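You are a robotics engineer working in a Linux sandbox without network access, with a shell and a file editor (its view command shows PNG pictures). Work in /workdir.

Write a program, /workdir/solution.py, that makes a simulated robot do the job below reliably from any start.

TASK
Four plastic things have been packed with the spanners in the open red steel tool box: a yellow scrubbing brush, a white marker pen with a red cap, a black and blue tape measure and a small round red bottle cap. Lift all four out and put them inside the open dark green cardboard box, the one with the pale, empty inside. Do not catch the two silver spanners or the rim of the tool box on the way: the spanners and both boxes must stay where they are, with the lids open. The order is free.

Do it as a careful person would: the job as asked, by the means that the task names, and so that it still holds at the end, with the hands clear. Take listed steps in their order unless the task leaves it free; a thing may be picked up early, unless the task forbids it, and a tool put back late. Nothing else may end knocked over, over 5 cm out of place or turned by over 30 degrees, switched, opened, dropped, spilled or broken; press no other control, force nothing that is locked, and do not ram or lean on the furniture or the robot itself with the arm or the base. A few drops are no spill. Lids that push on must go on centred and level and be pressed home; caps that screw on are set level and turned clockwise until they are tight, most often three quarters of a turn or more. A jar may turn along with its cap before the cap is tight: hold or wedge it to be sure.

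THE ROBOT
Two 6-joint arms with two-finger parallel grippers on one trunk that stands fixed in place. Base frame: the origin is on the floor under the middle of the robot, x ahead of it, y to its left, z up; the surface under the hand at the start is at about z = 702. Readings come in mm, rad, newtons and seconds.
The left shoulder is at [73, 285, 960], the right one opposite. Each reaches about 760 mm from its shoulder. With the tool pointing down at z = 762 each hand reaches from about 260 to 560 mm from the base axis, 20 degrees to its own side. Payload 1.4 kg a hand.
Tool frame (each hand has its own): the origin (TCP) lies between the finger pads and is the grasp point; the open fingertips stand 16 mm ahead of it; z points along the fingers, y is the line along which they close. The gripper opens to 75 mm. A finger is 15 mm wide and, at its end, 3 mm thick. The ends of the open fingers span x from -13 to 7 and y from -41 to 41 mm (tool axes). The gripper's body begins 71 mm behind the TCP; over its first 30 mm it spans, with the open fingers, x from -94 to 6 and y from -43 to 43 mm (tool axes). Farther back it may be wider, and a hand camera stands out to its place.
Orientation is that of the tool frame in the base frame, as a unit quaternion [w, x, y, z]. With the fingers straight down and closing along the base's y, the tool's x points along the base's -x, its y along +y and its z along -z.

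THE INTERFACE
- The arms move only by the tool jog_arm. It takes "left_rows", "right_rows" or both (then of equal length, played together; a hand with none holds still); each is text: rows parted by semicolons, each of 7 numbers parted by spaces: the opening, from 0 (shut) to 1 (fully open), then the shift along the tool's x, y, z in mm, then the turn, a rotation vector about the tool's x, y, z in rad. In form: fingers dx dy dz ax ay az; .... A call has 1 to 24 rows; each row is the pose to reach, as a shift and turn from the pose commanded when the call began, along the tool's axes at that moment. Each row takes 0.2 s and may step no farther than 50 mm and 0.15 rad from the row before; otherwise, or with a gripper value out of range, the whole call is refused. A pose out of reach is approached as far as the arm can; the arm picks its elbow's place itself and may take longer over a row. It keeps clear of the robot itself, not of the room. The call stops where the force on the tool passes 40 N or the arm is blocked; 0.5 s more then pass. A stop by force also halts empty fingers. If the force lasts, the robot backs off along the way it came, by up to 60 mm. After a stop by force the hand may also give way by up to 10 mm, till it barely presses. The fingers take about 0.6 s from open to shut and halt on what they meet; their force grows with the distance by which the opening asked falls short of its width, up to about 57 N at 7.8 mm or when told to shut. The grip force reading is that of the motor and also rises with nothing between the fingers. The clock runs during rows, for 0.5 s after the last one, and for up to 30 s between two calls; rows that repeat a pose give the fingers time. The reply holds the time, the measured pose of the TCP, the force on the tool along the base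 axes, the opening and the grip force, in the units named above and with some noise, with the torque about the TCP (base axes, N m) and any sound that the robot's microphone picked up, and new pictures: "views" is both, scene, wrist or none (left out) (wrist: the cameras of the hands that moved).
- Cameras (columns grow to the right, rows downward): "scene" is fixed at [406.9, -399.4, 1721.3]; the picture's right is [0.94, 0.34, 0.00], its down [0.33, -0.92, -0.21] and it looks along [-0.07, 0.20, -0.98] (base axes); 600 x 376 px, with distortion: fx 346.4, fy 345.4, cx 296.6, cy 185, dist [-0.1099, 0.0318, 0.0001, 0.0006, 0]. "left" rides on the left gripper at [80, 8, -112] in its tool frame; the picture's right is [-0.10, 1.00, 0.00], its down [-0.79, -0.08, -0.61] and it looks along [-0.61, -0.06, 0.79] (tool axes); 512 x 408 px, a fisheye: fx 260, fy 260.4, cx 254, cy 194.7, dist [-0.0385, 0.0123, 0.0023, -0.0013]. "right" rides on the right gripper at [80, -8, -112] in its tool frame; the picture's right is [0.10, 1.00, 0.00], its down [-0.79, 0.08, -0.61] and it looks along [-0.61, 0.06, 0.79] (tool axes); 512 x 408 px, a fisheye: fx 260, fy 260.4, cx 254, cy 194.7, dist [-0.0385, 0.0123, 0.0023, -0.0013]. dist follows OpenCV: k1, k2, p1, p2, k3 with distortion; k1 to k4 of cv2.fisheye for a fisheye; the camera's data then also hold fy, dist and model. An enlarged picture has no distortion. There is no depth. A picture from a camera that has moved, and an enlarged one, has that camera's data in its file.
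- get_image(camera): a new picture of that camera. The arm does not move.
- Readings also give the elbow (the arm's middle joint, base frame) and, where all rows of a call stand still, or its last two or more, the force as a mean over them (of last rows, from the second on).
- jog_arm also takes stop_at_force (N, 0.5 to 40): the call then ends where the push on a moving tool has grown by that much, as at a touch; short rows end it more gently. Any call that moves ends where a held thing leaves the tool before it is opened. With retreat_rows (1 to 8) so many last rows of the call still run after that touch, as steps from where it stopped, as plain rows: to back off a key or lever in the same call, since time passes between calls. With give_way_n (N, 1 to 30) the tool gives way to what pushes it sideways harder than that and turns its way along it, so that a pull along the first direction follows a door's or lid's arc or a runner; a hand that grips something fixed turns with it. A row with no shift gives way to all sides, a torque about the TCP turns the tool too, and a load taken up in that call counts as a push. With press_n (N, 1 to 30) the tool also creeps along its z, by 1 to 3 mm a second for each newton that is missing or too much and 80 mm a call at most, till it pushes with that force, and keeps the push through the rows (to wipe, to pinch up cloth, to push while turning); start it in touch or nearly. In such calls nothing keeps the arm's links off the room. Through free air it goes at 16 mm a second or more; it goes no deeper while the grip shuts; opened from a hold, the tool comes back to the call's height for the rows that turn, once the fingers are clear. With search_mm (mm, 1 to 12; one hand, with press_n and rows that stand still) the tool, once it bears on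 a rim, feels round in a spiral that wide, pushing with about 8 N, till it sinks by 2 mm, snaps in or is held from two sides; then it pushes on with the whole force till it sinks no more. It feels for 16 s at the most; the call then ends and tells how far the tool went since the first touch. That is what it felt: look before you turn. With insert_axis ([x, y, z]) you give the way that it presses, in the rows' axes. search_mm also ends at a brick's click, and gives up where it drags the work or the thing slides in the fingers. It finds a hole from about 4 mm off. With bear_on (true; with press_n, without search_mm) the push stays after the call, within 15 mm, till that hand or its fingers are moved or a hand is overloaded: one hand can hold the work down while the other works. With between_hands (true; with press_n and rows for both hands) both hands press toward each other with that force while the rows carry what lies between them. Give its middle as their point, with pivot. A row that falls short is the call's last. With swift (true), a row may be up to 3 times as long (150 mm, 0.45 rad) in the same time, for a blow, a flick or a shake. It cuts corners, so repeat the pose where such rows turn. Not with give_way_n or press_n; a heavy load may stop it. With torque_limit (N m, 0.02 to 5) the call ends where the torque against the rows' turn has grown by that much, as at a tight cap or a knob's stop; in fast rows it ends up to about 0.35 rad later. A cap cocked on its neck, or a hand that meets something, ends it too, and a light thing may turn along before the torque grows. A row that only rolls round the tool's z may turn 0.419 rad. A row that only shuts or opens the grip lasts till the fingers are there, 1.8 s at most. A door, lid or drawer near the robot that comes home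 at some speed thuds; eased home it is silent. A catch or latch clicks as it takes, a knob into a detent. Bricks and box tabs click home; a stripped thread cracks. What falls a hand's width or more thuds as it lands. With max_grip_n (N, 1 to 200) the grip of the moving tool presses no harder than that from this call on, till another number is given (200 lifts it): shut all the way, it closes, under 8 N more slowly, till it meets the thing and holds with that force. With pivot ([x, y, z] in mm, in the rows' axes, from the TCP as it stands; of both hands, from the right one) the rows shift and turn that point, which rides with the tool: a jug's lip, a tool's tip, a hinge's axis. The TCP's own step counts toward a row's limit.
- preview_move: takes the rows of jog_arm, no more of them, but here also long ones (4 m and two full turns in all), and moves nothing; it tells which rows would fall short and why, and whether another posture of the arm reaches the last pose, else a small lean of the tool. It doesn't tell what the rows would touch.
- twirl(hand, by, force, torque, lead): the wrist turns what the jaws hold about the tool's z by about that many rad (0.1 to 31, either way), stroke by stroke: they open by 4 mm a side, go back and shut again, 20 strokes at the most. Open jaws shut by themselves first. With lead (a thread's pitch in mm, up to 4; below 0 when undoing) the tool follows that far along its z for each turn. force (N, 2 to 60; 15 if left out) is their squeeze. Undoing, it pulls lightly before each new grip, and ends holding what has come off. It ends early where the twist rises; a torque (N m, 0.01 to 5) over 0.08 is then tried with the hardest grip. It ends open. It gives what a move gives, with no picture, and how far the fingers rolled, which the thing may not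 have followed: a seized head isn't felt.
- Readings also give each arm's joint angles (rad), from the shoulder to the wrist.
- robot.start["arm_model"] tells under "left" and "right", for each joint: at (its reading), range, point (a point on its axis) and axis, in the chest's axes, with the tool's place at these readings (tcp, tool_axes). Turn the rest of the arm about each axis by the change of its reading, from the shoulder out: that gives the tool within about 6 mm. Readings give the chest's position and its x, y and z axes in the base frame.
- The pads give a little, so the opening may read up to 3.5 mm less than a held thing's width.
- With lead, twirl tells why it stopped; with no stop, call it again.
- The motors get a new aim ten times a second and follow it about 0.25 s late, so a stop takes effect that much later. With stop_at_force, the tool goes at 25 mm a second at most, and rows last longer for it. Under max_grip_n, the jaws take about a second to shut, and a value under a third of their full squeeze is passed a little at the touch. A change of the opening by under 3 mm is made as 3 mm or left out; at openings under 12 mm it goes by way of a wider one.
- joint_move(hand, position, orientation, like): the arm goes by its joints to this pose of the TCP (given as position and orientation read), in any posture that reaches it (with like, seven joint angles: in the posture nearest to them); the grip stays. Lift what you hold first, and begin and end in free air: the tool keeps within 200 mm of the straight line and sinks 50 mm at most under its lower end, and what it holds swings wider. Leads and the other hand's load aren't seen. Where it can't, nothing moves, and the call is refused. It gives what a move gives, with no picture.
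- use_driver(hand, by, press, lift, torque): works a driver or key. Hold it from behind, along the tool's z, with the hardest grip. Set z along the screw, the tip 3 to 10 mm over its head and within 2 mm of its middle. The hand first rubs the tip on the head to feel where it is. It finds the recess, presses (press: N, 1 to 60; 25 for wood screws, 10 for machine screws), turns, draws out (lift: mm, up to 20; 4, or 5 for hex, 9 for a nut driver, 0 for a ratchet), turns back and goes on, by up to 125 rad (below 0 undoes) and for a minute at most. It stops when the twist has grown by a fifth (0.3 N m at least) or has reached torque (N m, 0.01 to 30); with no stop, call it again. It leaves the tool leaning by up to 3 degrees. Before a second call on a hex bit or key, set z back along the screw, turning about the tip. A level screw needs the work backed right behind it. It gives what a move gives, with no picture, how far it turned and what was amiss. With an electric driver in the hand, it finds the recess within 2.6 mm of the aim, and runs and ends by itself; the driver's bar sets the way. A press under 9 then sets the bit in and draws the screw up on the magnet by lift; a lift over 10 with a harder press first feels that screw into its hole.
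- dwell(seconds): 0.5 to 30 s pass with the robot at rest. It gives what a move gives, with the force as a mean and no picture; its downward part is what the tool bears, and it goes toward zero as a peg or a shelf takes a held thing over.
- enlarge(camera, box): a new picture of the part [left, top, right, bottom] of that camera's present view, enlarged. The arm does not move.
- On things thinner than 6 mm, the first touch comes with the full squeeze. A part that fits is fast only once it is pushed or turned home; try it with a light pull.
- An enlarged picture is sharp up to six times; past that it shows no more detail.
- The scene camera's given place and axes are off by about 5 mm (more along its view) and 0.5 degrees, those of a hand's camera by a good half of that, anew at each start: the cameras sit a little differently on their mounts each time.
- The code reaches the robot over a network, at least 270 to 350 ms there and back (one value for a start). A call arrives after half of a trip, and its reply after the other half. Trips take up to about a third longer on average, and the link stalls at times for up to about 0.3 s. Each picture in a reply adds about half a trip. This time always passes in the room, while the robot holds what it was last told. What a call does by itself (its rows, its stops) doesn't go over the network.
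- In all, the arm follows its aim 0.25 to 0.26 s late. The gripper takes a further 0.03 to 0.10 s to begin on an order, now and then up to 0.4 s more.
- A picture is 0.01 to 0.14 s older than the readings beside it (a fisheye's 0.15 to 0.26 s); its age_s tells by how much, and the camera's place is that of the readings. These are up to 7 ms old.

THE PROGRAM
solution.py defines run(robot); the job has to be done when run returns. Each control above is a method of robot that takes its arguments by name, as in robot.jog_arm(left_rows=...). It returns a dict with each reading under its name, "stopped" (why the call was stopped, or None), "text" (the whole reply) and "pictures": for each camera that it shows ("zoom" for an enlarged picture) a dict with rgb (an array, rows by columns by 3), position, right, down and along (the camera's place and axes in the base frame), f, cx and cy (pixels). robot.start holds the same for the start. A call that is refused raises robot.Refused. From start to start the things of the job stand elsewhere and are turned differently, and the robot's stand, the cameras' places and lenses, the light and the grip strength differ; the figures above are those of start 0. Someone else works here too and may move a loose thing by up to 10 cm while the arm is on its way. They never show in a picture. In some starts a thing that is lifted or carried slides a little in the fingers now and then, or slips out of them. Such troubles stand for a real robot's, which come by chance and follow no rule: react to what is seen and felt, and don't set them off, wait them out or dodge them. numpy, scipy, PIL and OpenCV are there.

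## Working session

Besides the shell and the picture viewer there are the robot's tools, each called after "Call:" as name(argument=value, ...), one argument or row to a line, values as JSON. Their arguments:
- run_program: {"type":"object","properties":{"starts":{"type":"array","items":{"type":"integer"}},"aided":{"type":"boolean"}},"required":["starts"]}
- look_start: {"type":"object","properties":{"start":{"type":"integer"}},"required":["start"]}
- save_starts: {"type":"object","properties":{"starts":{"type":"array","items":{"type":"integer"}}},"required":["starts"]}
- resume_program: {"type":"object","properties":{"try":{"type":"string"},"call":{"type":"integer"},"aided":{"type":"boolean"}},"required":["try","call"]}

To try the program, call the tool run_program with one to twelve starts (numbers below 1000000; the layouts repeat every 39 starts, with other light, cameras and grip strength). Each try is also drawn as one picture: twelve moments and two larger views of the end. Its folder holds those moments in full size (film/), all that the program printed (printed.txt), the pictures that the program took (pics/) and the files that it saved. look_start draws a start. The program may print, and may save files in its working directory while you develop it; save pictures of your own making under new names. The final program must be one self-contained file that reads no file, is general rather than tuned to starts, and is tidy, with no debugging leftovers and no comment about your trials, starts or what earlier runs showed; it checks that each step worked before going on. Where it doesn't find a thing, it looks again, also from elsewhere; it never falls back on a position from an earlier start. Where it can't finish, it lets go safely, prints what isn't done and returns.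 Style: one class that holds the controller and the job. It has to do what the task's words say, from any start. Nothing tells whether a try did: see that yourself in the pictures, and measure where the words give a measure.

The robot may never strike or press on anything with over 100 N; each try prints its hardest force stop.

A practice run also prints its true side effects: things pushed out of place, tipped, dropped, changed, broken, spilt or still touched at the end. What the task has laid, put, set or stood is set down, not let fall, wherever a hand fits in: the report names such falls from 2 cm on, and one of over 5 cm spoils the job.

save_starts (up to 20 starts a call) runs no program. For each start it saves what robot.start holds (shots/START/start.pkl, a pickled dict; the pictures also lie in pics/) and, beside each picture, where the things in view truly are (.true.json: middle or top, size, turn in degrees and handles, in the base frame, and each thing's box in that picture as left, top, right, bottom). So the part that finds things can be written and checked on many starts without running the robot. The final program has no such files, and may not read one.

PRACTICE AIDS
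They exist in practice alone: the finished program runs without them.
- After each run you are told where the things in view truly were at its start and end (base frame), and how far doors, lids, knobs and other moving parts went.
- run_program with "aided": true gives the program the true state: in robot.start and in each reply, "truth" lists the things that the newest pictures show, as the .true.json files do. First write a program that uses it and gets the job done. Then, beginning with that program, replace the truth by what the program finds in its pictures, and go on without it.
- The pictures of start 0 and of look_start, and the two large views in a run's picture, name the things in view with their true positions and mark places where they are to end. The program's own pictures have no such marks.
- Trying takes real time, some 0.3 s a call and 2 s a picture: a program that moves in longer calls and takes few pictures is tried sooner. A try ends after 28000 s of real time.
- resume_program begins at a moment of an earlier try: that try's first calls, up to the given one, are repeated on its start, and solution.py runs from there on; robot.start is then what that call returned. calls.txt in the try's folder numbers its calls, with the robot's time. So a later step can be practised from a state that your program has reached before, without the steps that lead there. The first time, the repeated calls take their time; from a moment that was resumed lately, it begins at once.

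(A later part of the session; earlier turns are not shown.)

```bash
cd /workdir && sed -n 1,220p src/d_plan.py
```

```text
    # ------------------------------------------------------------------------------------------ room to move

    def surroundings(self, hand, without=()):
        """Everything that this arm must keep off, as solids."""
        level = FLOOR if len(self.boxes) == 2 else 910      # keep high until the bench has been mapped
        solids = [solid(shift(), (-2000, -2000, 0), (2000, 2000, level), tag='floor')] + TRUNK
        for name, T in self.boxes.items():
            solids += BOXES[name].solids(T)
        for name, T in self.things.items():
            if name not in without:
                solids += thing_solids(name, T, 'packed' if self.place_of(T) == 'card' else name)
        for T in self.bottles:
            solids += thing_solids('bottle', T)
        return solids + (arm_solids(other_than(hand), self.joints(other_than(hand))) if hand else [])

    def room(self, hand, opening, solids, load=None, target=None, floor=6.0):
        """A function from joint angles to the gap left to each solid. load: balls that ride with the tool.
        Gaps that are narrow on purpose (to the floor, to the target) are credited with an allowance."""
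        balls = hand_balls(hand, opening) + ([load] if load is not None else [])
        tags = np.array([s.tag for s in solids])
        allowance = np.zeros((4 + len(balls), len(solids)), np.float32)
        allowance[0, tags == 'trunk'] = FAR
        allowance[4, tags == 'floor'] = floor
        allowance[4, np.isin(tags, SPANNERS)] = 5
        allowance[4:6, tags == target] = 8
        allowance[8:, tags == 'floor'] = floor + 3 + SLIDE
        allowance[8:, np.isin(tags, TO_FIND + ('card',))] = 5
        allowance[4:, tags == 'packed'] = NUDGE
        allowance[8:, tags == 'packed'] = NUDGE + 5

        def measure(q):
            links = link_poses(hand, np.atleast_2d(q))
            groups = list(zip(links, LINK_BALLS)) + [(links[-1], b) for b in balls]
            return np.minimum(gaps(groups, solids) + allowance, FAR).min(1)
        return measure

    def room_with(self, grasp):
        """The room for a hand with a load, which may hang lower than it was taken."""
        lower = inverse(grasp.origin) @ shift(z=-SLIDE) @ grasp.origin
        load = np.vstack([balls_of(grasp.name, grasp.carried @ T) for T in (shift(), lower)])
        return self.room(grasp.hand, grasp.hold.width, self.surroundings(grasp.hand, (grasp.name,)), load)

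    def room_now(self, hand, target=None):
        """The room for the hand as it is, with what it holds."""
        arm = self.arms[hand]
        if arm.held:
            return self.room_with(arm.held)
        return self.room(hand, arm.grip * FULL_OPENING, self.surroundings(hand), target=target)

    def slack(self, hand, q):
        """How far these true joint angles are from a limit, from full stretch, or from folding over the shoulder."""
        read = self.as_read(hand, q)
        bend = np.maximum(np.minimum(read[..., 2], q[..., 2] + 0.1) - STRAIGHT, 0)
        upper, fore, wrist = np.moveaxis(np.cumsum(read[..., 1:4], -1), -1, 0)
        out = 20 + 264 * np.sin(upper) + 245 * np.sin(fore) - 60 * np.cos(fore) + 74 * np.sin(wrist)
        return np.min([np.minimum(read - LIMITS[:, 0], LIMITS[:, 1] - read).min(-1), 0.65 * bend ** 2 - 0.05,
                       (out - 110) / 200], axis=0)

    def rate(self, hand, tools, room):
        """Joint angles for the tool poses and what it costs to stand there (infinite where it can't be done)."""
        q = joints_for(hand, tools)
        slack = self.slack(hand, q)
        cost = np.full(len(q), np.inf)
        able = slack > 0.06
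        if able.any():
            gap = room(q[able])
            cost[able] = np.where(gap.min(1) > 5, risk(gap).sum(1) + (0.12 / slack[able]) ** 2, np.inf)
        return q, cost

    # --------------------------------------------------------------------------------------------------- paths

    def way_out(self, hand, q, room):
        """Steps from a tight spot up into open space, by a beam search that keeps the gaps wide."""
        trails, costs = q[None, None], np.zeros(1)
        for _ in range(32):
            if room(trails[0, -1]).min() > 32 or tool_pose(hand, trails[0, -1])[2, 3] > 1060:
                break
            parent = np.arange(240) % len(trails)
            step = RANDOM.normal(size=(240, 6)) * [4, 4, 3, 2 * DEG, 2 * DEG, 2.5 * DEG] + [0, 0, 7, 0, 0, 0]
            step[:len(trails)] = [0, 0, 9, 0, 0, 0]
            s = step.T
            tools = shift(*s[:3]) @ tool_pose(hand, trails[parent, -1]) @ turn(0, s[3]) @ turn(1, s[4]) @ turn(2, s[5])
            new = joints_for(hand, tools)
            slack = self.slack(hand, new)
            cost = (0.7 * costs[parent] + risk(room(new)).sum(1) + (0.08 / np.maximum(slack, 0.002)) ** 2
                    - 0.04 * s[2])
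            best = np.argsort(cost)[:16]
            trails, costs = np.concatenate([trails[parent[best]], new[best, None]], 1), cost[best]
        return trails[0]

    def bridge(self, hand, start, goal, room):
        """A route between two open spots, by trees grown from both ends; None if none is found."""
        need = min(room(start).min() - 1, room(goal).min() - 1, 24)
        trees = [[[start]], [[goal]]]

        def grow(tree, aim):
            route = min(tree, key=lambda r: np.linalg.norm((r[-1] - aim) * LEVER))
            line = resample([route[-1], aim], 14)[1:]
            free = np.cumprod((room(line).min(1) > need) & (self.slack(hand, line) > 0)).sum()
            tree += [route + [line[i]] for i in range(free - 1, -1, -5)]
            return route + [line[free - 1]] if free else route, free == len(line)

        for attempt in range(1500):
            side = attempt % 2
            spread = RANDOM.normal(size=6) * [0.4, 0.5, 0.4, 0.5, 0.4, 0.5] * RANDOM.uniform(0.2, 1.3)
            aim = start + RANDOM.uniform() * (goal - start) + spread - [0, 0.3, 0, 0.15, 0, 0]
            route = grow(trees[side], aim)[0] if attempt else [start]
            back, met = grow(trees[1 - side], route[-1])
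            if met:
                return np.array(back + route[::-1] if side else route + back[::-1])
            need = max(need * 0.998, min(need, 8))
        return None

    def shorten(self, hand, path, room):
        """Straighten stretches of the path, some joints at a time, wherever that leaves room enough."""
        def ease(q):
            return np.minimum(np.c_[room(q).min(1), 200 * self.slack(hand, q)], 30)

        for _ in range(3):
            path = resample(path, 12)
            before = ease(path)
            for _ in range(40):
                i, j = np.sort(RANDOM.choice(len(path), 2, replace=False)) + [0, 1]
                joints = RANDOM.uniform(size=6) < RANDOM.uniform(0.3, 1.3)
                trial = np.where(joints, np.linspace(path[i], path[j - 1], j - i), path[i:j])
                if (ease(trial) > before[i:j] - 0.01).all():
                    path[i:j] = trial
        return path

    def relax(self, hand, path, room, rounds, loaded=False):
        """Pull the path short and smooth while pushing it away from obstacles and joint limits."""
        if loaded:
            fence = ConvexHull(np.vstack([self.footprints(), tool_pose(hand, path[0])[:2, 3]])).equations
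            up = tool_pose(hand, path[0])[2, :3]

        def field(q):
            gap = room(q)
            cost = risk(gap, 22).sum(1) + (0.08 / np.maximum(self.slack(hand, q), 0.01)) ** 2
            if loaded:      # carry over the boxes, and upright
                tools = tool_pose(hand, q)
                beyond = (tools[:, :2, 3] @ fence[:, :2].T + fence[:, 2]).max(1) + 40
                cost += (np.maximum(beyond, 0) / 35) ** 2 + 4 * (1 - tools[:, 2, :3] @ up)
            return cost, gap.min()

        def total(p):
            length = np.linalg.norm(np.diff(p, axis=0) * LEVER, axis=1).sum()
            cost, tightest = field(resample(p, 5))
            return (cost[1:] + cost[:-1] + 1).mean() * length, tightest

        (cost, tightest), stride, history = total(path), 4.0, [np.inf] * 15
        for _ in range(rounds):
            trial, history = resample(path, 10), history + [cost]
            n = len(trial) - 2
            if n < 1 or cost > 0.98 * history[-16]:
                break
            probes = trial[1:-1, None] + np.vstack([np.zeros(6), np.diag(0.7 / LEVER)])
            values = field(probes.reshape(-1, 6))[0].reshape(n, 7)
            slope = (values[:, 1:] - values[:, :1]) / 0.7
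            slope -= np.diff(trial * LEVER, 2, axis=0) * (0.5 + np.minimum(values[:, :1], 1.5)) / 100
            along = (trial[2:] - trial[:-2]) * LEVER
            slope -= along * ((slope * along).sum(1) / ((along ** 2).sum(1) + 1e-6))[:, None]
            slope /= np.maximum(np.linalg.norm(slope, axis=1, keepdims=True) / 0.4, 1)
            step = np.linalg.solve(RANDOM.uniform(2.02, 2.4) * np.eye(n) - np.eye(n, k=1) - np.eye(n, k=-1), slope)
            trial[1:-1] -= stride * step / max(np.linalg.norm(step, axis=1).max(), 1e-6) / LEVER
            trial_cost, trial_tightest = total(trial)
            if trial_cost < cost and trial_tightest >= min(tightest, 8) - 0.01:
                path, cost, tightest, stride = trial, trial_cost, trial_tightest, min(stride * 1.4, 16)
            else:
                stride = stride / 2 if stride > 1 else 6.0
        return path

    def is_clear(self, hand, path, room, gap=5):
        """Does the path keep within reach and leave this gap, or about as much as its ends do?"""
        path = resample(path, 4)
        left, slack = room(path).min(1), self.slack(hand, path)
        return left.min() > min(left[0] - 2, left[-1] - 2, gap) and slack.min() > min(slack[0] - 0.005, 0)

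    def route(self, hand, start, goal, room, loaded=False):
        """A clear path in true joint angles; None if none is found."""
        if self.slack(hand, goal) < 0:
            return None
        line = resample([start, goal], 5)
        if len(line) < 30 and self.is_clear(hand, line, room, 8):
            return self.relax(hand, line, room, 30)
        for _ in range(2):
            head, tail = self.way_out(hand, start, room), self.way_out(hand, goal, room)
            middle = self.bridge(hand, head[-1], tail[-1], room)
            if middle is not None:
                path = self.shorten(hand, np.vstack([head, middle, tail[::-1]]), room)
                path = resample(self.relax(hand, path, room, 60, loaded), 5)
                for i in range(len(path) - 8, 0, -12):      # each tight stretch once more, by itself
                    a, b = max(i - 24, 0), i + 8
                    if room(path[a:b]).min() < 22:
                        path = np.vstack([path[:a], resample(self.relax(hand, path[a:b], room, 25, loaded), 5), path[b:]])
                if self.is_clear(hand, path, room):
                    return path
        return None

    def path_to(self, hand, goal, room, loaded=False):
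        path = self.route(hand, self.joints(hand), goal, room, loaded)
        if path is None:
            raise RuntimeError(f'there is no clear path for the {hand} arm')
        return path

    def bend(self, hand, path, goal, room):
        """The path, changed to end at a new goal and to suit what has just been seen."""
        bent = self.relax(hand, resample(path + np.linspace(0, 1, len(path))[:, None] * (goal - path[-1]), 3), room, 20)
        return bent if self.is_clear(hand, bent, room) else self.path_to(hand, goal, room)

    # ------------------------------------------------------------------------------------- grasps and places

    def grasps(self, name, T, hand, without=(), spare=24, lift=0):
        """The good ways for this hand to take the thing at T, best first.
        spare: how much wider than the thing the fingers open; lift: how far their tips keep off the floor."""
        others = self.surroundings(None, (*without, name))
        solids, level, found = others + thing_solids(name, T), level_of(name, T), []
        for h in SHAPES[name].holds:
            axis, point = T[:3, :3] @ h.axis, apply(T, h.point)[0]
            if abs(axis[2]) > 0.5:
```

```bash
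cd /workdir && sed -n 221,430p src/d_plan.py
```

```text
                continue
            opening = min(h.width + spare, FULL_OPENING)
            flip, skew, roll, pitch = grid((-90, 90), h.skews, h.rolls, range(-50, 31, 10)) * DEG
            tools, squared = (shift(*point) @ turn(2, np.arctan2(axis[1], axis[0]) + flip + a) @ DOWN @ turn(0, b)
                              @ turn(1, pitch) @ shift(1, 0, -6) for a, b in ((skew, roll), (0, roll * (not h.flat))))
            tips = hand_balls(hand, opening)[0]
            rise = level + 1.5 + lift - (apply(tools, tips)[..., 2] - tips[:, 3]).min(1)
            rise = shift(z=rise if point[2] < level + 14 else np.maximum(rise, 0))
            tools, carried = rise @ tools, inverse(rise @ squared) @ T      # the pads square the thing as they shut
            q, cost = self.rate(hand, tools, self.room(hand, opening, solids, target=name, floor=FAR))
            cost += (h.cost + lift + (pitch / (40 * DEG)) ** 2 + (skew / (9 * DEG)) ** 2
                     + 2 * (roll / max(max(h.rolls) * DEG, 0.1)) ** 2)
            shut = gaps([(tools, np.vstack(hand_balls(hand, h.width)[:2]))], others[1:]).min((1, 2))
            found += [Record(name=name, hand=hand, hold=h, opening=opening, tool=tools[i], q=q[i], cost=cost[i],
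                             carried=carried[i], origin=T)      # nothing else may come between the fingers
                      for i in np.flatnonzero(np.isfinite(cost) & (shut > -1))]
        return sorted(found, key=lambda g: g.cost)

    def choice_of_grasps(self, name, T, without=(), count=14, extra=0):
        """For each hand some good grasps that differ, with an extra cost on each."""
        choice = []
        for hand in HANDS:
            kept, found = [], self.grasps(name, T, hand, without)
            if not found or found[0].cost > AWKWARD / 2:
                found += [g for spare, lift in ((12, 0), (24, 4), (12, 4))
                          for g in self.grasps(name, T, hand, without, spare, lift)]
            found.sort(key=lambda g: g.cost)
            while found and len(kept) < count:
                kept.append(found[0])
                offsets = np.array([g.carried for g in found]) - found[0].carried
                apart = np.linalg.norm(offsets / [0.42, 0.42, 0.42, 18], axis=(1, 2))
                found = [g for g, distance in zip(found, apart) if distance > 1]
            for g in kept:
                g.cost += extra + (self.arms[hand].seen_at is None)
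            choice += kept
        return sorted(choice, key=lambda g: g.cost)

    def spots(self, name, T, box, without=(), rise=0):
        """Poses in which the thing, lying as it does at T, fits on the floor of a box, and what each costs."""
        half, poses = np.array(BOXES[box].half) - [10, 7], []
        *steps, yaw_step = (18, 7, 15) if box == 'card' else (18, 25, 30)
        for yaw in np.arange(0, 360, yaw_step) * DEG:
            outline = apply(turn(2, yaw) @ attitude_of(T), corners_of(name))[:, :2]
            low, high = -half - outline.min(0), half - outline.max(0)
            if (low < high).all():
                x, y = grid(*[np.linspace(a, b, int((b - a) / step) + 2) for a, b, step in zip(low, high, steps)])
                poses.append(planar(x, y, yaw))
        poses = RANDOM.permutation(np.concatenate(poses))
        if box == 'card' and name in self.berths:       # try many close to the place that was meant for it
            poses = np.vstack([planar(*(self.berths[name] + RANDOM.normal(size=(450, 3)) * [9, 6, 7 * DEG]).T), poses])
        poses = set_down(name, self.boxes[box] @ poses @ attitude_of(T), FLOOR + rise)
        solids = self.surroundings(None, (*without, name))
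        gap = gaps([(poses, filling_of(name))], solids[1:])[:, 0]
        leeway = [SHAPES[name].leeway + 2 * (s.tag == 'packed') for s in solids[1:]]
        free = np.flatnonzero(gap.min(1) > 0)[:900]
        return poses[free], risk(gap[free] + leeway).sum(1), solids

    def releases(self, grasp):
        """Poses of the tool, in the frame of the thing at rest, from which it can be let go; each with its cost."""
        name, T = grasp.name, grasp.origin
        tool, tips = T @ inverse(grasp.carried), hand_balls(grasp.hand, grasp.hold.width + 12)[0]
        level = planar(*T[:2, 3], np.arctan2(-tool[0, 1], tool[1, 1]), T[2, 3])
        for roll, pitch in [(0, 0), (0, -10), (0, 10)] + [(roll, 0) for roll in SHAPES[name].leans]:
            lean = level @ turn(0, roll * DEG) @ turn(1, pitch * DEG) @ inverse(level)
            lowest = min(level_of(name, lean @ T), apply(lean @ tool, tips)[:, 2].min() - 2)
            yield inverse(T) @ shift(z=level_of(name, T) - lowest) @ lean @ tool, abs(roll) / 8 + abs(pitch) / 3

    def placings(self, grasps, poses, costs, solids):
        """For each pose of the thing, the cheapest of the grasps that can set it down there; best first."""
        best, lowest = {}, np.full(len(poses), np.inf)
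        for g in grasps:
            room = self.room(g.hand, g.hold.width + 12, solids, floor=FAR)
            for release, extra in self.releases(g):
                todo = np.flatnonzero(lowest > costs + g.cost + extra + 2)
                if len(todo):
                    tools = poses[todo] @ release
                    q, cost = self.rate(g.hand, tools, room)
                    cost += costs[todo] + g.cost + extra + 0.15 * np.abs(q - g.q).max(1)
                    for k in np.flatnonzero(cost < lowest[todo]):
                        best[todo[k]] = Record(grasp=g, thing=poses[todo[k]], tool=tools[k], q=q[k], cost=cost[k])
                        lowest[todo[k]] = cost[k]
        return sorted(best.values(), key=lambda p: p.cost)

    def options(self, name, box, without=(), rise=0):
        """Ways to move the thing into a box, best first."""
        T = self.things[name]
        return self.placings(self.choice_of_grasps(name, T, without), *self.spots(name, T, box, without, rise))

    def prospects(self, name, without=()):
        """Ways to pack the thing, with those that may open up once it has been shifted to a handier place."""
        T = self.things.get(name, shift())
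        handy = set_down(name, self.boxes['card'] @ attitude_of(T), FLOOR)
        grasps = self.choice_of_grasps(name, T, without) if name in self.things else []
        grasps += self.choice_of_grasps(name, handy, TO_MOVE, 4, AWKWARD)
        return self.placings(grasps, *self.spots(name, T, 'card', without))

    def leave_room(self, options, later):
        """The option that is cheapest once the things that come later have been fitted in as well, and that cost."""
        names, lists = [options[0].grasp.name], [options]
        for name in later:
            ways = self.prospects(name, names)
            if ways:
                names, lists = names + [name], lists + [ways]
        lists = [ways[:100] + ways[100::len(ways) // 300 + 1] for ways in lists]

        def hindrance(first, second):
            ways = lists[second]
            solids = [s for way in lists[first] for s in thing_solids(names[first], way.thing)]
            tools, grasp = np.array([way.tool for way in ways]), ways[0].grasp
            groups = [(np.array([way.thing for way in ways]), filling_of(names[second]))]
            groups += [(tools, balls) for balls in hand_balls(grasp.hand, grasp.hold.width + 12)[:3]]
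            gap = gaps(groups, solids).reshape(len(ways), len(groups), len(lists[first]), -1).min(3).T
            of_thing, of_hand = gap[:, 0], gap[:, 1:].min(1) + NUDGE
            leeway = min(SHAPES[names[i]].leeway for i in (first, second)) + 2
            return risk(np.minimum(of_thing + leeway, of_hand)) + CLASH * ((of_thing < 0.5) | (of_hand < 7.5))

        order = sorted(range(len(names)), key=lambda i: TO_FIND.index(names[i]))       # the bulkiest first
        picks, costs = np.zeros((1, 0), int), np.zeros(1)
        for n, i in enumerate(order):
            total = costs[:, None] + [way.cost for way in lists[i]]
            for column, j in enumerate(order[:n]):
                total += (hindrance(j, i) if j < i else hindrance(i, j).T)[picks[:, column]]
            rows, new = np.unravel_index(np.argsort(total, axis=None)[:6000], total.shape)
            picks, costs = np.c_[picks[rows], new], total[rows, new]
        for i, pick in zip(order, picks[0]):
            berth = inverse(self.boxes['card']) @ lists[i][pick].thing
            self.berths[names[i]] = np.r_[berth[:2, 3], yaw_of(berth)]
        DEBUG('pack', [(names[i][:4], round(float(lists[i][k].cost), 1)) for i, k in zip(order, picks[0])], costs[0])
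        return lists[0][picks[0, order.index(0)]], costs[0]

    def best_repacking(self, name, packed):
        """A move within the green box that makes room for this thing; None if none does."""
        found = [(None, CLASH)]
        for other in packed:
            ways = self.prospects(name, (other,)) and self.options(other, 'card')
            if ways:
                found.append(self.leave_room(ways, [name]))
        return min(found, key=lambda pair: pair[1])[0]

    def drags(self, name, hand):
        """Ways to slide the thing along under the shut fingertips: the tool's poses, and where the thing ends."""
        T, solids = self.things[name], self.surroundings(None, (name,))
        corners, tips = apply(T, corners_of(name)), hand_balls(hand, 0)[0]
        top = np.r_[corners[:, :2].mean(0), corners[:, 2].max()]
        room = self.room(hand, 0, solids, floor=FAR)

        def touching(p):
            x, y, yaw, roll, pitch = p.T
            tools = turn(2, yaw) @ DOWN @ turn(0, roll) @ turn(1, pitch)
            points = apply(tools, tips)
            weight = np.exp(points[..., 2:].min(1, keepdims=True) - points[..., 2:])
            return shift(x, y, 1.5) @ shift(*(top - (points * weight).sum(1) / weight.sum(1)).T) @ tools

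        def ease(p):
            q = joints_for(hand, shift(z=HOVER / 2) @ touching(p))
            return -(risk(room(q)).sum(1) + risk(100 * self.slack(hand, q), 12) + (p ** 2) @ [0.04, 0.04, 0, 2, 2])

        guesses = RANDOM.uniform(-1, 1, (3000, 5)) * [3, 3, np.pi, 0.9, 0.7]
        first = climb(ease, guesses, np.array([2, 2, 0.3, 0.15, 0.15]), 14, 200)[0]
        others, part, ways = [s for s in solids if s.tag != 'floor'], np.linspace(0, 1, 8)[:, None], []
        for length, heading in product((40, 65, 90), np.arange(0, 360, 20) * DEG):
            stroke = length * np.array([np.cos(heading), np.sin(heading)])
            things = shift(*(part * stroke).T) @ T
            gap = gaps([(things, filling_of(name))], others).min((1, 2))
            if gap.min() > min(gap[0] - 1, 12):
                strokes = [touching(first + part * np.r_[stroke, 0, -upright * first[3:]])
                           for upright in (0, 0.25, 0.5, 0.75, 1)]
                costs = [self.rate(hand, shift(z=HOVER / 2) @ tools, room)[1].max() for tools in strokes]
                ways.append(Record(name=name, hand=hand, tools=strokes[np.argmin(costs)], thing=things[-1],
                                   cost=min(costs) + risk(gap.min()) + length / 60))
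        return ways

    def best_shift(self, name, within, without=()):
        """A drag, or a move within the tool box, that brings the cost of packing the thing under this; or None."""
        T = self.things[name]
        spots, shifts = self.spots(name, T, 'card', without), self.options(name, 'steel')
        if name != 'brush':
            shifts += [drag for hand in HANDS for drag in self.drags(name, hand)]
        size, tried, best = np.ptp(corners_of(name)[:, 0]) / 2 * (name not in ROUND), [T], None
        for way in sorted(shifts, key=lambda way: way.cost):
            apart = [np.hypot(np.linalg.norm((way.thing - other)[:2, 3]), size * np.linalg.norm((way.thing - other)[:2, 0]))
                     for other in tried]
            if len(tried) <= 40 and way.cost < min(RASH, within - 4) and min(apart) > 14 + size / 4:
                tried.append(way.thing)
                grasps = [g for g in self.choice_of_grasps(name, way.thing, count=5) if way.cost + g.cost < within]
                way.after = min([then.cost for then in self.placings(grasps, *spots)], default=np.inf)
                if way.cost + way.after < within:
                    best, within = way, way.cost + way.after
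        return best

    def viewpoint(self, hand, points):
        """Joint angles of a roomy pose from which the hand's camera sees most of the points, and that share."""
        solids, arm = self.surroundings(hand), self.arms[hand]
        yaw, roll, pitch, far = RANDOM.uniform((-np.pi, -0.8, -0.8, 210), (np.pi, 0.8, 0.8, 380), (3000, 4)).T
        tools = (shift(*points[RANDOM.integers(len(points), size=3000)].T) @ turn(2, yaw) @ DOWN @ turn(0, roll)
                 @ turn(1, pitch) @ shift(0.26 * far - 80, 0, 112 - 0.97 * far))
        room = self.room(hand, FULL_OPENING, solids)
        q, cost = self.rate(hand, tools, lambda q: room(q) - (12 if arm.seen_at is None else 0))
        cost += 0.3 * np.abs(q - self.joints(hand)).max(1) + far / 400
        points = points[RANDOM.permutation(len(points))[:150]]
        options = [(np.inf, None, 0)]
        for i in np.argsort(cost)[:min(150, np.isfinite(cost).sum())]:
            view = Record(pose=tools[i] @ arm.mount, lens=self.robot.start['pictures'][hand])
            share = in_sight(view, points, solids + hand_solids(tools[i], FULL_OPENING)).mean()
            options.append((cost[i] - 6 * share, q[i], share))
        return min(options, key=lambda option: option[0])[1:]
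```

```bash
cd /workdir && cat src/e_look.py
```

```text
    # ------------------------------------------------------------------------- where the hand truly is

    def hand_view(self, hand, picture):
        view = view_of(picture, self.balance[hand])
        view.pose = self.tool(hand) @ self.arms[hand].mount
        return view

    def blockers(self, hand, without=(), tool=None):
        """What may stand between this hand's camera and the floor."""
        tool, held = self.tool(hand) if tool is None else tool, self.arms[hand].held
        return (self.surroundings(hand, without)[1:] + hand_solids(tool, self.opening(hand))
                + (thing_solids(held.name, tool @ held.carried) if held and held.name not in without else []))

    def has_sight(self, hand, q, place):
        """Would the hand's camera see enough of the place, at these joint angles, to tell where it is?"""
        chart, tool = self.charts[place], tool_pose(hand, q)
        if place == 'card':
            marks = apply(self.boxes[place], BOXES[place].edges[0, ::3] * [0.96, 0.96, 1])
        else:
            marks = self.floor_points(place, 1)
            marks = marks[np.linalg.norm(marks - tool[:3, 3], axis=1) < 450]
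            marks = marks[in_sight(chart.view, marks, chart.blockers)]
        view = Record(pose=tool @ self.arms[hand].mount, lens=self.robot.start['pictures'][hand])
        return in_sight(view, marks, self.blockers(hand, tool=tool)).sum() >= 40

    def locate(self, hand, picture, place):
        return self.watch_box(hand, picture) if place == 'card' else self.register(hand, picture, self.charts[place])

    def doubt_now(self, hand):
        """The covariance of the arm's error, which grows with the change of posture since the last look."""
        arm = self.arms[hand]
        moved = 0 if arm.seen_at is None else np.linalg.norm((self.read_joints(hand) - arm.seen_at) * LEVER)
        return arm.doubt + np.diag((ARM_DOUBT * (0.03 + min(moved / 1600, 0.25))) ** 2)

    def fit_arm(self, hand, picture, points, uv, prior, doubt):
        """The arm's error that best explains why the points show at uv, and the doubt that is left."""
        arm, view = self.arms[hand], view_of(picture)

        def shown(error):
            view.pose = self.tool(hand, error) @ arm.mount
            return pixels(view, points).ravel()

        error = arm.error
        for _ in range(5):
            now = shown(error)
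            slope = np.array([shown(error + step) - now for step in np.diag(ARM_DOUBT / 50)]).T / (ARM_DOUBT / 50)
            miss = uv.ravel() - now
            weight = min(25 / len(points), 1) / (1 + (miss / max(2 * np.median(np.abs(miss)), 1.5)) ** 2)
            left = inverse((slope.T * weight) @ slope + inverse(doubt))
            error = error + left @ ((slope.T * weight) @ miss + inverse(doubt) @ (prior - error))
        return error, left

    def register(self, hand, picture, chart):
        """Put the arm's error right by matching the ground in the picture with a chart of it. False if it fails."""
        arm, q = self.arms[hand], self.read_joints(hand)
        prior, doubt = arm.error, self.doubt_now(hand)
        for step, size, reach in ((2.5, 8, 20 if arm.seen_at is None else 11), (1.8, 8, 5), (1.25, 10, 3)):
            view = self.hand_view(hand, picture)
            old = sheet_of(chart.view, chart.frame, chart.half, step, chart.blockers)
            new = sheet_of(view, chart.frame, chart.half, step, self.blockers(hand))
            points, seen = matches(old, new, size, reach)
            agree = np.zeros(len(points), bool)
            if len(points) >= 8:
                agree = cv2.findHomography(points[:, :2], seen[:, :2], cv2.RANSAC, 1.3 * step)[1].ravel() > 0
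            if agree.sum() < 14:
                arm.error = prior
                DEBUG('register failed', step, len(points), agree.sum())
                return False
            arm.error, left = self.fit_arm(hand, picture, points[agree], pixels(view, seen[agree]), prior, doubt)
        arm.doubt, arm.seen_at = left, q
        DEBUG('register', agree.sum(), (self.tool(hand) - self.tool(hand, prior))[:3, 3])
        return True

    def watch_box(self, hand, picture):
        """Put the arm's error right by the edges of the green box."""
        arm, q, T = self.arms[hand], self.read_joints(hand), self.boxes['card']
        view, box = self.hand_view(hand, picture), BOXES['card']
        seen, share = trace(view, box.edges, T, self.blockers(hand), (14, 14, 10, 8))
        points = box.edges[0, ::6]
        DEBUG('box', (seen - T)[:3, 3], share)
        if share < 0.7 or np.linalg.norm(apply(seen, points) - apply(T, points), axis=1).max() > 28:
            return False
        points = points[framed(view, pixels(view, apply(seen, points)))]
        arm.error, arm.doubt = self.fit_arm(hand, picture, apply(T, points), pixels(view, apply(seen, points)),
                                            arm.error, self.doubt_now(hand))
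        arm.seen_at = q
        return True

    def watch_things(self, hand, picture, target):
        """Check the plastic things near the target against where they are believed to be."""
        view, place = self.hand_view(hand, picture), self.place_of(self.things[target])
        for name, T in list(self.things.items()):
            if name in TO_MOVE and self.place_of(T) == place:
                seen, agreed = recheck(view, name, T, self.blockers(hand, (name,)), place != 'steel')
                if agreed > (-0.1 if name == target else -0.5) and shift_between(seen, T) < 15:
                    self.things[name] = seen if name == target else T
                elif not any(name == other and shift_between(T, pose) < 5 for other, pose in self.alarms):
                    self.alarms.append((name, T))       # if the survey finds it there after all, it is trusted
                    raise RuntimeError(f'the {name} is not where it was')

    # ------------------------------------------------------------------------------------- mapping the bench

    def view(self, camera):
        return view_of(self.robot.get_image(camera=camera)['pictures'][camera], self.balance[camera])

    def zoom(self, points):
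        """An enlarged view of the scene round these points."""
        scene = view_of(self.robot.start['pictures']['scene'])
        uv, size = pixels(scene, points), np.array(scene.rgb.shape[1::-1])
        uv = uv[(uv > -99).all(1)]
        box = np.r_[np.clip(uv.min(0), 0, size - 40), np.clip(uv.max(0) + 1, 40, size)]
        reply = self.robot.enlarge(camera='scene', box=[int(v) for v in box])
        return view_of(reply['pictures']['zoom'], self.balance['scene'])

    def robot_solids(self):
        return TRUNK + [s for hand in HANDS for s in arm_solids(hand, self.joints(hand))]

    def footprints(self):
        return np.vstack([apply(T, oblong(*BOXES[name].half, 0))[:, :2] for name, T in self.boxes.items()])

    def place_of(self, T):
        for name, box in self.boxes.items():
            if (np.abs((inverse(box) @ T)[:2, 3]) < BOXES[name].half).all():
                return name
        return 'bench'

    def set_out(self):
        """Find the tool box, whose lid stands high, before the arms move."""
        scene = view_of(self.robot.start['pictures']['scene'], self.balance['scene'])
        sheets = [bench_sheet(self.hand_view(hand, self.robot.start['pictures'][hand]), self.blockers(hand))
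                  for hand in HANDS]
        for T in box_guesses(BOXES['steel'], bench_sheet(scene, self.robot_solids()), *sheets):
            self.boxes.setdefault('steel', T)

    def map_box(self, name, scene):
        """Fit the box where it was last seen, or else search the whole bench for it."""
        box, old = BOXES[name], self.boxes.get(name)
        others = [s for other, T in self.boxes.items() if other != name for s in BOXES[other].solids(T)]
        guesses = box_guesses(box, bench_sheet(scene, self.robot_solids()))
        for guess in chain([old] * (name in self.charts), guesses):
            T, view = guess, self.zoom(apply(guess, box.frame))
            for spread in (12, 5):
                blockers = self.robot_solids() + others + box.solids(T @ shift(z=-3))
                T, share = trace(view, box.edges, T, blockers, (spread, spread, 0, spread))
            DEBUG('map', name, guess is not old, T[:2, 3], yaw_of(T) / DEG, share)
            if share > 0.72 and (guess is not old or np.abs(apply(T, box.frame) - apply(old, box.frame)).max() < 8):
                break
        else:
            raise RuntimeError(f'the {name} box is not to be seen')
        if guess is not old:
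            for thing, pose in self.things.items():
                if self.place_of(pose) == name:
                    self.things[thing] = T @ inverse(old) @ pose
        self.boxes[name] = T
        self.charts[name] = Record(view=view, frame=T @ shift(z=FLOOR), half=box.half, suspect=None)

    def map_bench(self, scene):
        """Chart the bench round the boxes. A stray thing can only be where it has changed, or out of sight."""
        low, high = self.footprints().min(0) - 170, self.footprints().max(0) + 170
        frame, half = shift(*(low + high) / 2, BENCH), (high - low) / 2
        before, now = (sheet_of(view, frame, half, 4.0, self.surroundings(None)[1:]) for view in (self.first_scene, scene))
        change = blur(np.abs(np.log((now.rgb + 10) / (before.rgb + 10))).max(-1), 1) > 0.2
        self.charts['bench'] = Record(view=self.zoom(apply(frame, oblong(*half, 0))), frame=frame, half=half,
                                      suspect=cv2.dilate(np.float32(change | (now.seen == 0)), np.ones((9, 9))))

    def find_bottles(self, scene):
        """Whatever could be a tall red bottle beside the boxes; the arms keep off it."""
        tool_box = solid(self.boxes['steel'], (-210, -140, BENCH), (210, 170, 810))
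        for _ in range(3):
            sheet = bench_sheet(scene, self.robot_solids() + self.surroundings(None)[1:] + [tool_box], 800.0)
            patches = cv2.erode(np.float32(clue(sheet, 'ruddy') > 0.5), np.ones((5, 5)))
            clue(sheet, 'dark')[cv2.dilate(patches, np.ones((29, 29))) == 0] = 0      # its dark cap is close to red
            T, area = best_fit(sheet, 'bottle', shift(z=BENCH))
            if area < 1500:
                break
            DEBUG('bottle', T[:2, 3], area)
            self.bottles.append(T)

    def seek(self, place, view, blockers):
        """Hunt in this view of a place for the things that are missing."""
        chart = self.charts[place]
        for name in TO_FIND:
            if name not in self.things and (name in TO_MOVE or place == 'steel'):
                frame = chart.frame @ shift(z=np.ptp(corners_of(name)[:, 2]) / 2)
                known = [s for other, T in self.things.items() for s in thing_solids(other, T)]
                step = 1.0 if place in BOXES else 2.0
                sheet = sheet_of(view, frame, chart.half, step, blockers + known, place != 'steel')
                if chart.suspect is not None:
                    sheet.seen *= cv2.resize(chart.suspect, sheet.seen.shape[::-1])
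                T = hunt(sheet, name, chart.frame[2, 3], 0.72 if self.tries.get(name) else 0.4)
                if T is not None and self.place_of(T) == place:
                    self.things[name] = T
                    DEBUG('found', name, place, T[:3, 3], yaw_of(T) / DEG, T[2, 2])

    def missing(self):
        return [name for name in TO_MOVE if name not in self.things]

    def survey(self):
        """Park the arms and find out where everything is now."""
        for hand in HANDS:
            self.park(hand)
        scene = self.view('scene')
        for name in ('card', 'steel'):
            self.map_box(name, scene)
        if self.first_scene is None:
            self.first_scene = scene
            self.find_bottles(scene)
        self.charts.pop('bench', None)
        if any(self.place_of(T) == 'bench' for T in self.things.values()):
            self.map_bench(scene)
        doubtful = {}
        for name, T in list(self.things.items()):
            place, blockers = self.place_of(T), self.robot_solids() + self.surroundings(None, (name,))[1:]
            self.things[name], agreed = recheck(self.charts[place].view, name, T, blockers, place != 'steel')
            if agreed < (0.6 if name in TO_MOVE else 0.4) or shift_between(self.things[name], T) > 6:
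                doubtful[name] = self.things.pop(name), agreed
        fixtures = self.robot_solids() + self.surroundings(None, TO_FIND)[1:]
        for place in ('steel', 'card'):
            self.seek(place, self.charts[place].view, fixtures)
        for name, (T, agreed) in doubtful.items():
            if agreed > 0.15:
                self.things.setdefault(name, T)
        if self.missing() and scene is not self.first_scene:
            if 'bench' not in self.charts:
                self.map_bench(scene)
            self.seek('bench', self.charts['bench'].view, fixtures)
        for chart in self.charts.values():
            chart.blockers = self.robot_solids() + self.surroundings(None)[1:]
        for place in self.charts:
            self.look_round(place)

    def floor_points(self, place, height=10):
        chart = self.charts[place]
        return apply(chart.frame, grid(*[np.arange(20 - h, h - 19, 15) for h in chart.half], (height,)).T)

    def look_round(self, place):
        """Look for missing things with a hand's camera, in the parts of a place that the scene camera can't see."""
        chart, points = self.charts[place], self.floor_points(place)
        if place == 'bench':
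            points = points[[self.place_of(shift(*point)) == place for point in points]]
        points = points[~in_sight(chart.view, points, chart.blockers)]
        for _ in range(3):
            if not self.missing() or len(points) < 3:
                return
            hand, q, share = max(((hand, *self.viewpoint(hand, points)) for hand in HANDS), key=lambda v: v[2])
            if not share:
                return
            self.get_bearings(hand)
            self.park(other_than(hand))
            self.go(hand, q, look=True)
            picture = self.reading['pictures'][hand]
            if self.locate(hand, picture, place):
                view = self.hand_view(hand, picture)
                self.seek(place, view, self.blockers(hand, TO_FIND))
                points = points[~in_sight(view, points, self.blockers(hand))]

    def fit_camera(self, hand):
        """Find how the camera sits on the hand, from the outline of the open fingers."""
        arm, view = self.arms[hand], self.view(hand)
        view.pose = arm.mount
        fingers, share = trace(view, FINGER_EDGES, shift(), [], (6, 6, 6, 0.3))
        DEBUG('fingers', fingers[:3, 3], share)
        arm.fitted = share > 0.6 and np.abs(fingers[:3, 3]).max() < 12
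        if arm.fitted:
            arm.mount = inverse(fingers) @ arm.mount

    def get_bearings(self, hand):
        """Before an arm first works close to things, learn its error from a roomy look into the tool box."""
        chart, points = self.charts['steel'], self.floor_points('steel')
        if not self.arms[hand].fitted and self.opening(hand) > FULL_OPENING - 1:
            self.fit_camera(hand)
        for _ in range(3):
            if self.arms[hand].seen_at is not None:
                return
            self.park(other_than(hand))
            q = self.viewpoint(hand, points[in_sight(chart.view, points, chart.blockers)])[0]
            if q is not None:
                self.go(hand, q, look=True)
                self.register(hand, self.reading['pictures'][hand], chart)
        if self.arms[hand].seen_at is None:
            raise RuntimeError(f'the {hand} hand does not see where it is')
```

```bash
cd /workdir && cat src/f_act.py; cat dev/wrap.py
```

```text
    # ------------------------------------------------------------------------------------- taking and putting

    def holds(self, hand):
        held = self.arms[hand].held
        return held is not None and 0.55 * held.hold.width < self.opening(hand) < held.hold.width + 7

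    def reach_for(self, name, hand, tool, path):
        """Bring the hand to the tool pose, which is meant for the thing where it is believed to be now."""
        planned = self.things[name]

        def look(picture):
            self.watch_things(hand, picture, name)
            change = self.things[name] @ inverse(planned)
            if name in ROUND and planned[2, 2] > 0.9:
                change = shift(*(self.things[name] - planned)[:3, 3])
            q = joints_for(hand, change @ tool)
            if self.room_now(hand, name)(q).min() < 2:
                raise RuntimeError(f'there is no room at the {name}')
            return q

        path, room = self.approach(hand, path, self.place_of(planned), look, name)
        self.follow(hand, path, room, speed=12)
        self.settle(hand, path[-1], 2.2)
        miss = (inverse(tool_pose(hand, path[-1])) @ self.tool(hand))[:3, 3]
        if np.linalg.norm(miss) > 9:
            raise RuntimeError(f'the {hand} hand does not get to the {name}')
        return miss

    def take(self, grasp, path):
        hand, name = grasp.hand, grasp.name
        miss = self.reach_for(name, hand, grasp.tool, path)
        self.set_grip(hand, 0, max_grip_n=SHAPES[name].force)
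        grasp.origin, grasp.carried = self.things.pop(name), shift(-miss[0], 0, -miss[2]) @ grasp.carried
        self.arms[hand].held = grasp
        DEBUG('grip', name, self.opening(hand), miss)
        if not self.holds(hand):
            self.let_go(hand, grasp.origin)
            del self.things[name]
            raise RuntimeError(f'the {hand} hand did not get hold of the {name}')

    def check_hold(self, hand):
        if not self.holds(hand):
            raise RuntimeError(f'the {self.arms[hand].held.name} has slipped out of the hand')

    def put(self, hand, thing, path):
        """Carry what the hand holds along the path, and lower it till it stands at the pose thing."""
        name, q, goal = self.arms[hand].held.name, path[-1], tool_pose(hand, path[-1])
        path, room = self.approach(hand, path, self.place_of(thing), lambda picture: self.check_hold(hand) or q)
        path = resample(path, 2)
        above = max((tool_pose(hand, path)[:, 2, 3] > goal[2, 3] + SLIDE + 4).sum(), 2)
        self.follow(hand, path[:above], room, speed=12)
        self.settle(hand, path[above - 1], 3.5)
        self.check_hold(hand)
        self.follow(hand, [*path[above - 1:], joints_for(hand, shift(z=-4) @ goal)], speed=7)
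        DEBUG('put', name, (self.tool(hand) - goal)[:3, 3], self.reading[hand + '_wrist_force'], self.opening(hand))
        self.relieve(hand)
        self.check_hold(hand)
        self.let_go(hand, shift(*(self.tool(hand) - goal)[:2, 3]) @ thing)

    def let_go(self, hand, thing):
        """Open the fingers, with the thing at that pose, and take the hand away."""
        arm = self.arms[hand]
        held, arm.held = arm.held, None
        self.things[held.name] = thing
        self.set_grip(hand, max(held.hold.width, self.opening(hand)) + 12)
        self.park(hand, 'packed' if self.place_of(thing) == 'card' else held.name)

    def move(self, options, later=()):
        """Take a thing and set it down elsewhere. Both paths are planned first, so as not to linger with it."""
        for _ in range(4):
            way = self.leave_room(options, later)[0] if later else options[0]
            grasp, hand = way.grasp, way.grasp.hand
            DEBUG('move', grasp.name, hand, grasp.cost, way.cost, 'width', grasp.hold.width, 'to', way.thing[:3, 3])
            self.make_ready(hand, grasp.opening)
            path = self.route(hand, self.joints(hand), grasp.q, self.room_now(hand, grasp.name))
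            carry = None if path is None else self.route(hand, grasp.q, way.q, self.room_with(grasp), loaded=True)
            if carry is not None:
                self.take(grasp, path)
                fade = np.clip(1 - np.arange(len(carry)) / 8, 0, 1)[:, None]
                return self.put(hand, way.thing, carry + fade * (self.joints(hand) - carry[0]))
            options = [other for other in options if other.grasp is not grasp] or options[1:] or options
        raise RuntimeError(f'there is no clear path for the {grasp.name}')

    def drag(self, way):
        """Press the shut fingertips on the thing's top and slide it to where it is easier to take."""
        hand, name, before = way.hand, way.name, self.things[way.name]
        DEBUG('drag', name, hand, way.cost, way.after, (way.thing - before)[:2, 3], np.arccos(-way.tools[[0, -1], 2, 2]) / DEG)
        self.make_ready(hand, 0)
        above = shift(z=HOVER) @ way.tools
        self.reach_for(name, hand, above[0], self.path_to(hand, joints_for(hand, above[0]), self.room_now(hand, name)))
        offset = shift(*np.outer((self.things[name] - before)[:3, 3], np.linspace(1, 0, len(above))))
        stroke = joints_for(hand, offset @ shift(z=-PRESS - 3 * min(self.shifts[name] - 1, 3)) @ way.tools)
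        for path in ([self.joints(hand), stroke[0]], stroke, [stroke[-1], joints_for(hand, shift(z=HOVER) @ above[-1])]):
            self.follow(hand, path, speed=6)
        self.things[name] = way.thing
        self.park(hand, name)
        del self.things[name]       # the next survey finds where it has really got to

    def make_ready(self, hand, opening):
        self.get_bearings(hand)
        self.park(other_than(hand))
        self.set_grip(hand, opening, max_grip_n=200 if opening else 10)

    def free_hands(self):
        """After a mishap: set down again, where it was taken, what a hand still holds."""
        for hand, arm in self.arms.items():
            if self.holds(hand):
                goal = joints_for(hand, arm.held.origin @ inverse(arm.held.carried))
                self.put(hand, arm.held.origin, self.path_to(hand, goal, self.room_now(hand), loaded=True))
            arm.held = None

    # ----------------------------------------------------------------------------------------------- the job

    def left_over(self):
        return [name for name in TO_MOVE if name not in self.things or self.place_of(self.things[name]) != 'card']

    def work_on(self, name, later):
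        """One step toward getting this thing into the green box; False if there is none."""
        packed = [other for other in TO_MOVE if other not in self.left_over()]
        options, patient, first = self.options(name, 'card'), self.shifts[name] < 3, None
        if options and later:       # a rough plan for all, to be refined below
            self.leave_room(options, later)
            options = self.options(name, 'card')
        if not options or patient and options[0].grasp.cost > AWKWARD:
            first = self.best_shift(name, options[0].cost + 4 if options else CLASH)
        if not first and not options:
            first = patient and self.best_repacking(name, packed)
            for rise in (8, 19, 26, 33):    # with no floor left, it goes on top of a low thing
                options = options or self.options(name, 'card', rise=rise)
            first = first or not options and self.best_shift(name, CLASH, packed)
        if first:
            self.shifts[name] += 1
            self.drag(first) if hasattr(first, 'tools') else self.move([first])
        elif options:
            self.move(options, later)
        return bool(first or options)

    def advance(self):
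        """Work on the first thing that allows it; one that has given trouble goes to the back."""
        todo = sorted(self.left_over(), key=lambda name: self.tries[name] // 4)
        for name in todo:
            self.tries[name] += 1
            if name in self.things and self.work_on(name, [other for other in todo if other != name]):
                return

    def take_stock(self):
        self.free_hands()
        self.survey()

    def succeeds(self, step):
        try:
            step()
        except (RuntimeError, ValueError, cv2.error, self.robot.Refused) as trouble:
            print('Trouble:', trouble)
            DEBUG(traceback.format_exc(-3) if not isinstance(trouble, RuntimeError) else '')
            return False
        return True

    def run(self):
        self.succeeds(self.set_out)
        mishaps = 0
        while mishaps < 4:
            mishaps = 0 if self.succeeds(self.take_stock) else mishaps + 1
            if not mishaps:
                if all(self.tries[name] >= 12 for name in self.left_over()):
                    break
                self.succeeds(self.advance)
        for hand in HANDS:
            self.succeeds(lambda: self.withdraw(hand))
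        left = self.left_over()
        print('Not in the green box: ' + ', '.join(left) if left else 'All four things are in the green box.')

    def withdraw(self, hand):
        """Lower what the hand may still hold as far as there is room, let go of it, and park."""
        held = self.arms[hand].held
        if self.holds(hand):
            path = joints_for(hand, shift(z=-np.arange(0.0, 400, 2)) @ self.tool(hand))
            gap = self.room_now(hand)(path).min(1)
            free = np.cumprod((gap > min(gap[0] - 1, 6)) & (self.slack(hand, path) > 0)).sum()
            self.follow(hand, path[:max(free, 2)], speed=10)
            self.let_go(hand, self.tool(hand) @ held.carried)
        self.park(hand)


def run(robot):
    Job(robot).run()

import pickle, time, traceback, copy
np.set_printoptions(precision=1, suppress=True, linewidth=170)
_G = Record(job=None, rec=None)
def DEBUG(*a):
    with open('debug.txt', 'a') as f:
        print(f'[{len(_G.rec.log) - 1} {_G.job.reading["time_s"]:.0f}s]', *[round(float(x), 2) if isinstance(x, (float, np.floating)) else x for x in a], file=f)
class Rec:
    def __init__(s, r): s.r = r; s.start = r.start; s.Refused = r.Refused; s.log = [('start', {}, r.start, None)]
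    def __getattr__(s, n):
        def f(**k):
            J = _G.job
            state = copy.deepcopy({key: getattr(J, key) for key in ('boxes', 'things', 'bottles', 'arms')})
            rep = getattr(s.r, n)(**k); s.log.append((n, k, rep, state)); return rep
        return f
def run(robot):
    if set(robot.start.get('pictures') or {}) != {'scene', 'left', 'right'}:
        reps = {c: robot.get_image(camera=c) for c in ('scene', 'left', 'right')}
        st = dict(robot.dwell(seconds=0.5)); st['pictures'] = {c: r['pictures'][c] for c, r in reps.items()}
        class Resumed:
            start = st
            def __getattr__(s, n, r=robot): return getattr(r, n)
        robot = Resumed()
    R = _G.rec = Rec(robot); J = _G.job = Job(R); t0 = time.time(); c0 = time.process_time()
    def say(*a): DEBUG('PRINT', *a); __import__('builtins').print(*a)
    globals()['print'] = lambda *a, **k: __import__('builtins').print(*a, **k) if k else say(*a)
    try:
        J.run()
    except Exception:
        say(traceback.format_exc()[-700:])
    finally:
        DEBUG('end real', round(time.time() - t0), 'cpu', round(time.process_time() - c0))
        pickle.dump(R.log, open('log.pkl', 'wb'))
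```

```bash
cd /workdir && ls runs/016* | head -30; cat dev/lastpic.py; cat dev/rep.py
```

```text
runs/016_start2044:
calls.txt
debug.txt
film
film.png
log.pkl
pics
printed.txt
solution.py

runs/016_start2046:
calls.txt
debug.txt
film
film.png
log.pkl
pics
printed.txt
solution.py

runs/016_start2054:
calls.txt
debug.txt
film
film.png
log.pkl
pics
printed.txt
solution.py

"""last zoom of the green box (with believed poses) for several runs"""
from rep import *
ims=[]
for r in sys.argv[1:]:
    L=load(r);idx=[i for i,e in enumerate(L) if e[0]=='get_image' and e[1]['camera']=='scene'][-1]+1
    J,c,v=pic(L,idx);ims.append(show(v,[],0.85,0.7,r))
mont(ims,'v/a.png',3)
from lib import *
import lib; lib.job(); from lib import *
import copy
def at(L,i):
    """Job as it stood just before call i+1 (after all that was computed from call i), with the readings of call i"""
    J=Job(Record(start=L[0][2]));vars(J).update(copy.deepcopy(L[min(i+1,len(L)-1)][3]))
    J.reading=[r for n,k,r,t in L[:i+1] if 'right_position' in r][-1]
    for h in HANDS:
        if L[i][3] and L[i][3]['arms'][h].held and not J.arms[h].held: J.arms[h].held=L[i][3]['arms'][h].held
    return J
def pic(L,i):
    J=at(L,i);c,p=list(L[i][2]['pictures'].items())[-1]
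    return J,c,(J.hand_view(c,p) if c in HANDS else view_of(p))
def overlay(L,i,sc=1):
    J,c,v=pic(L,i);cl=[apply(T,corners_of(k)) for k,T in J.things.items()]+[apply(T,BOXES[k].edges[0,::2]) for k,T in J.boxes.items()]
    if c in HANDS and J.arms[c].held: cl.append(apply(J.tool(c)@J.arms[c].held.carried,corners_of(J.arms[c].held.name)))
    return show(v,cl,sc,0.7,i)
if __name__=='__main__':
    L=load(sys.argv[1]);mont([overlay(L,int(i),0.85 if L[int(i)][0]=='enlarge' else 1) for i in sys.argv[2:]],'v/a.png',3)
```

```bash
cd /workdir && cp -r src src_v5 && ./py dev/lastpic.py $(ls -d runs/016* | sed 's#runs/##')
```

```text
(no output)
```

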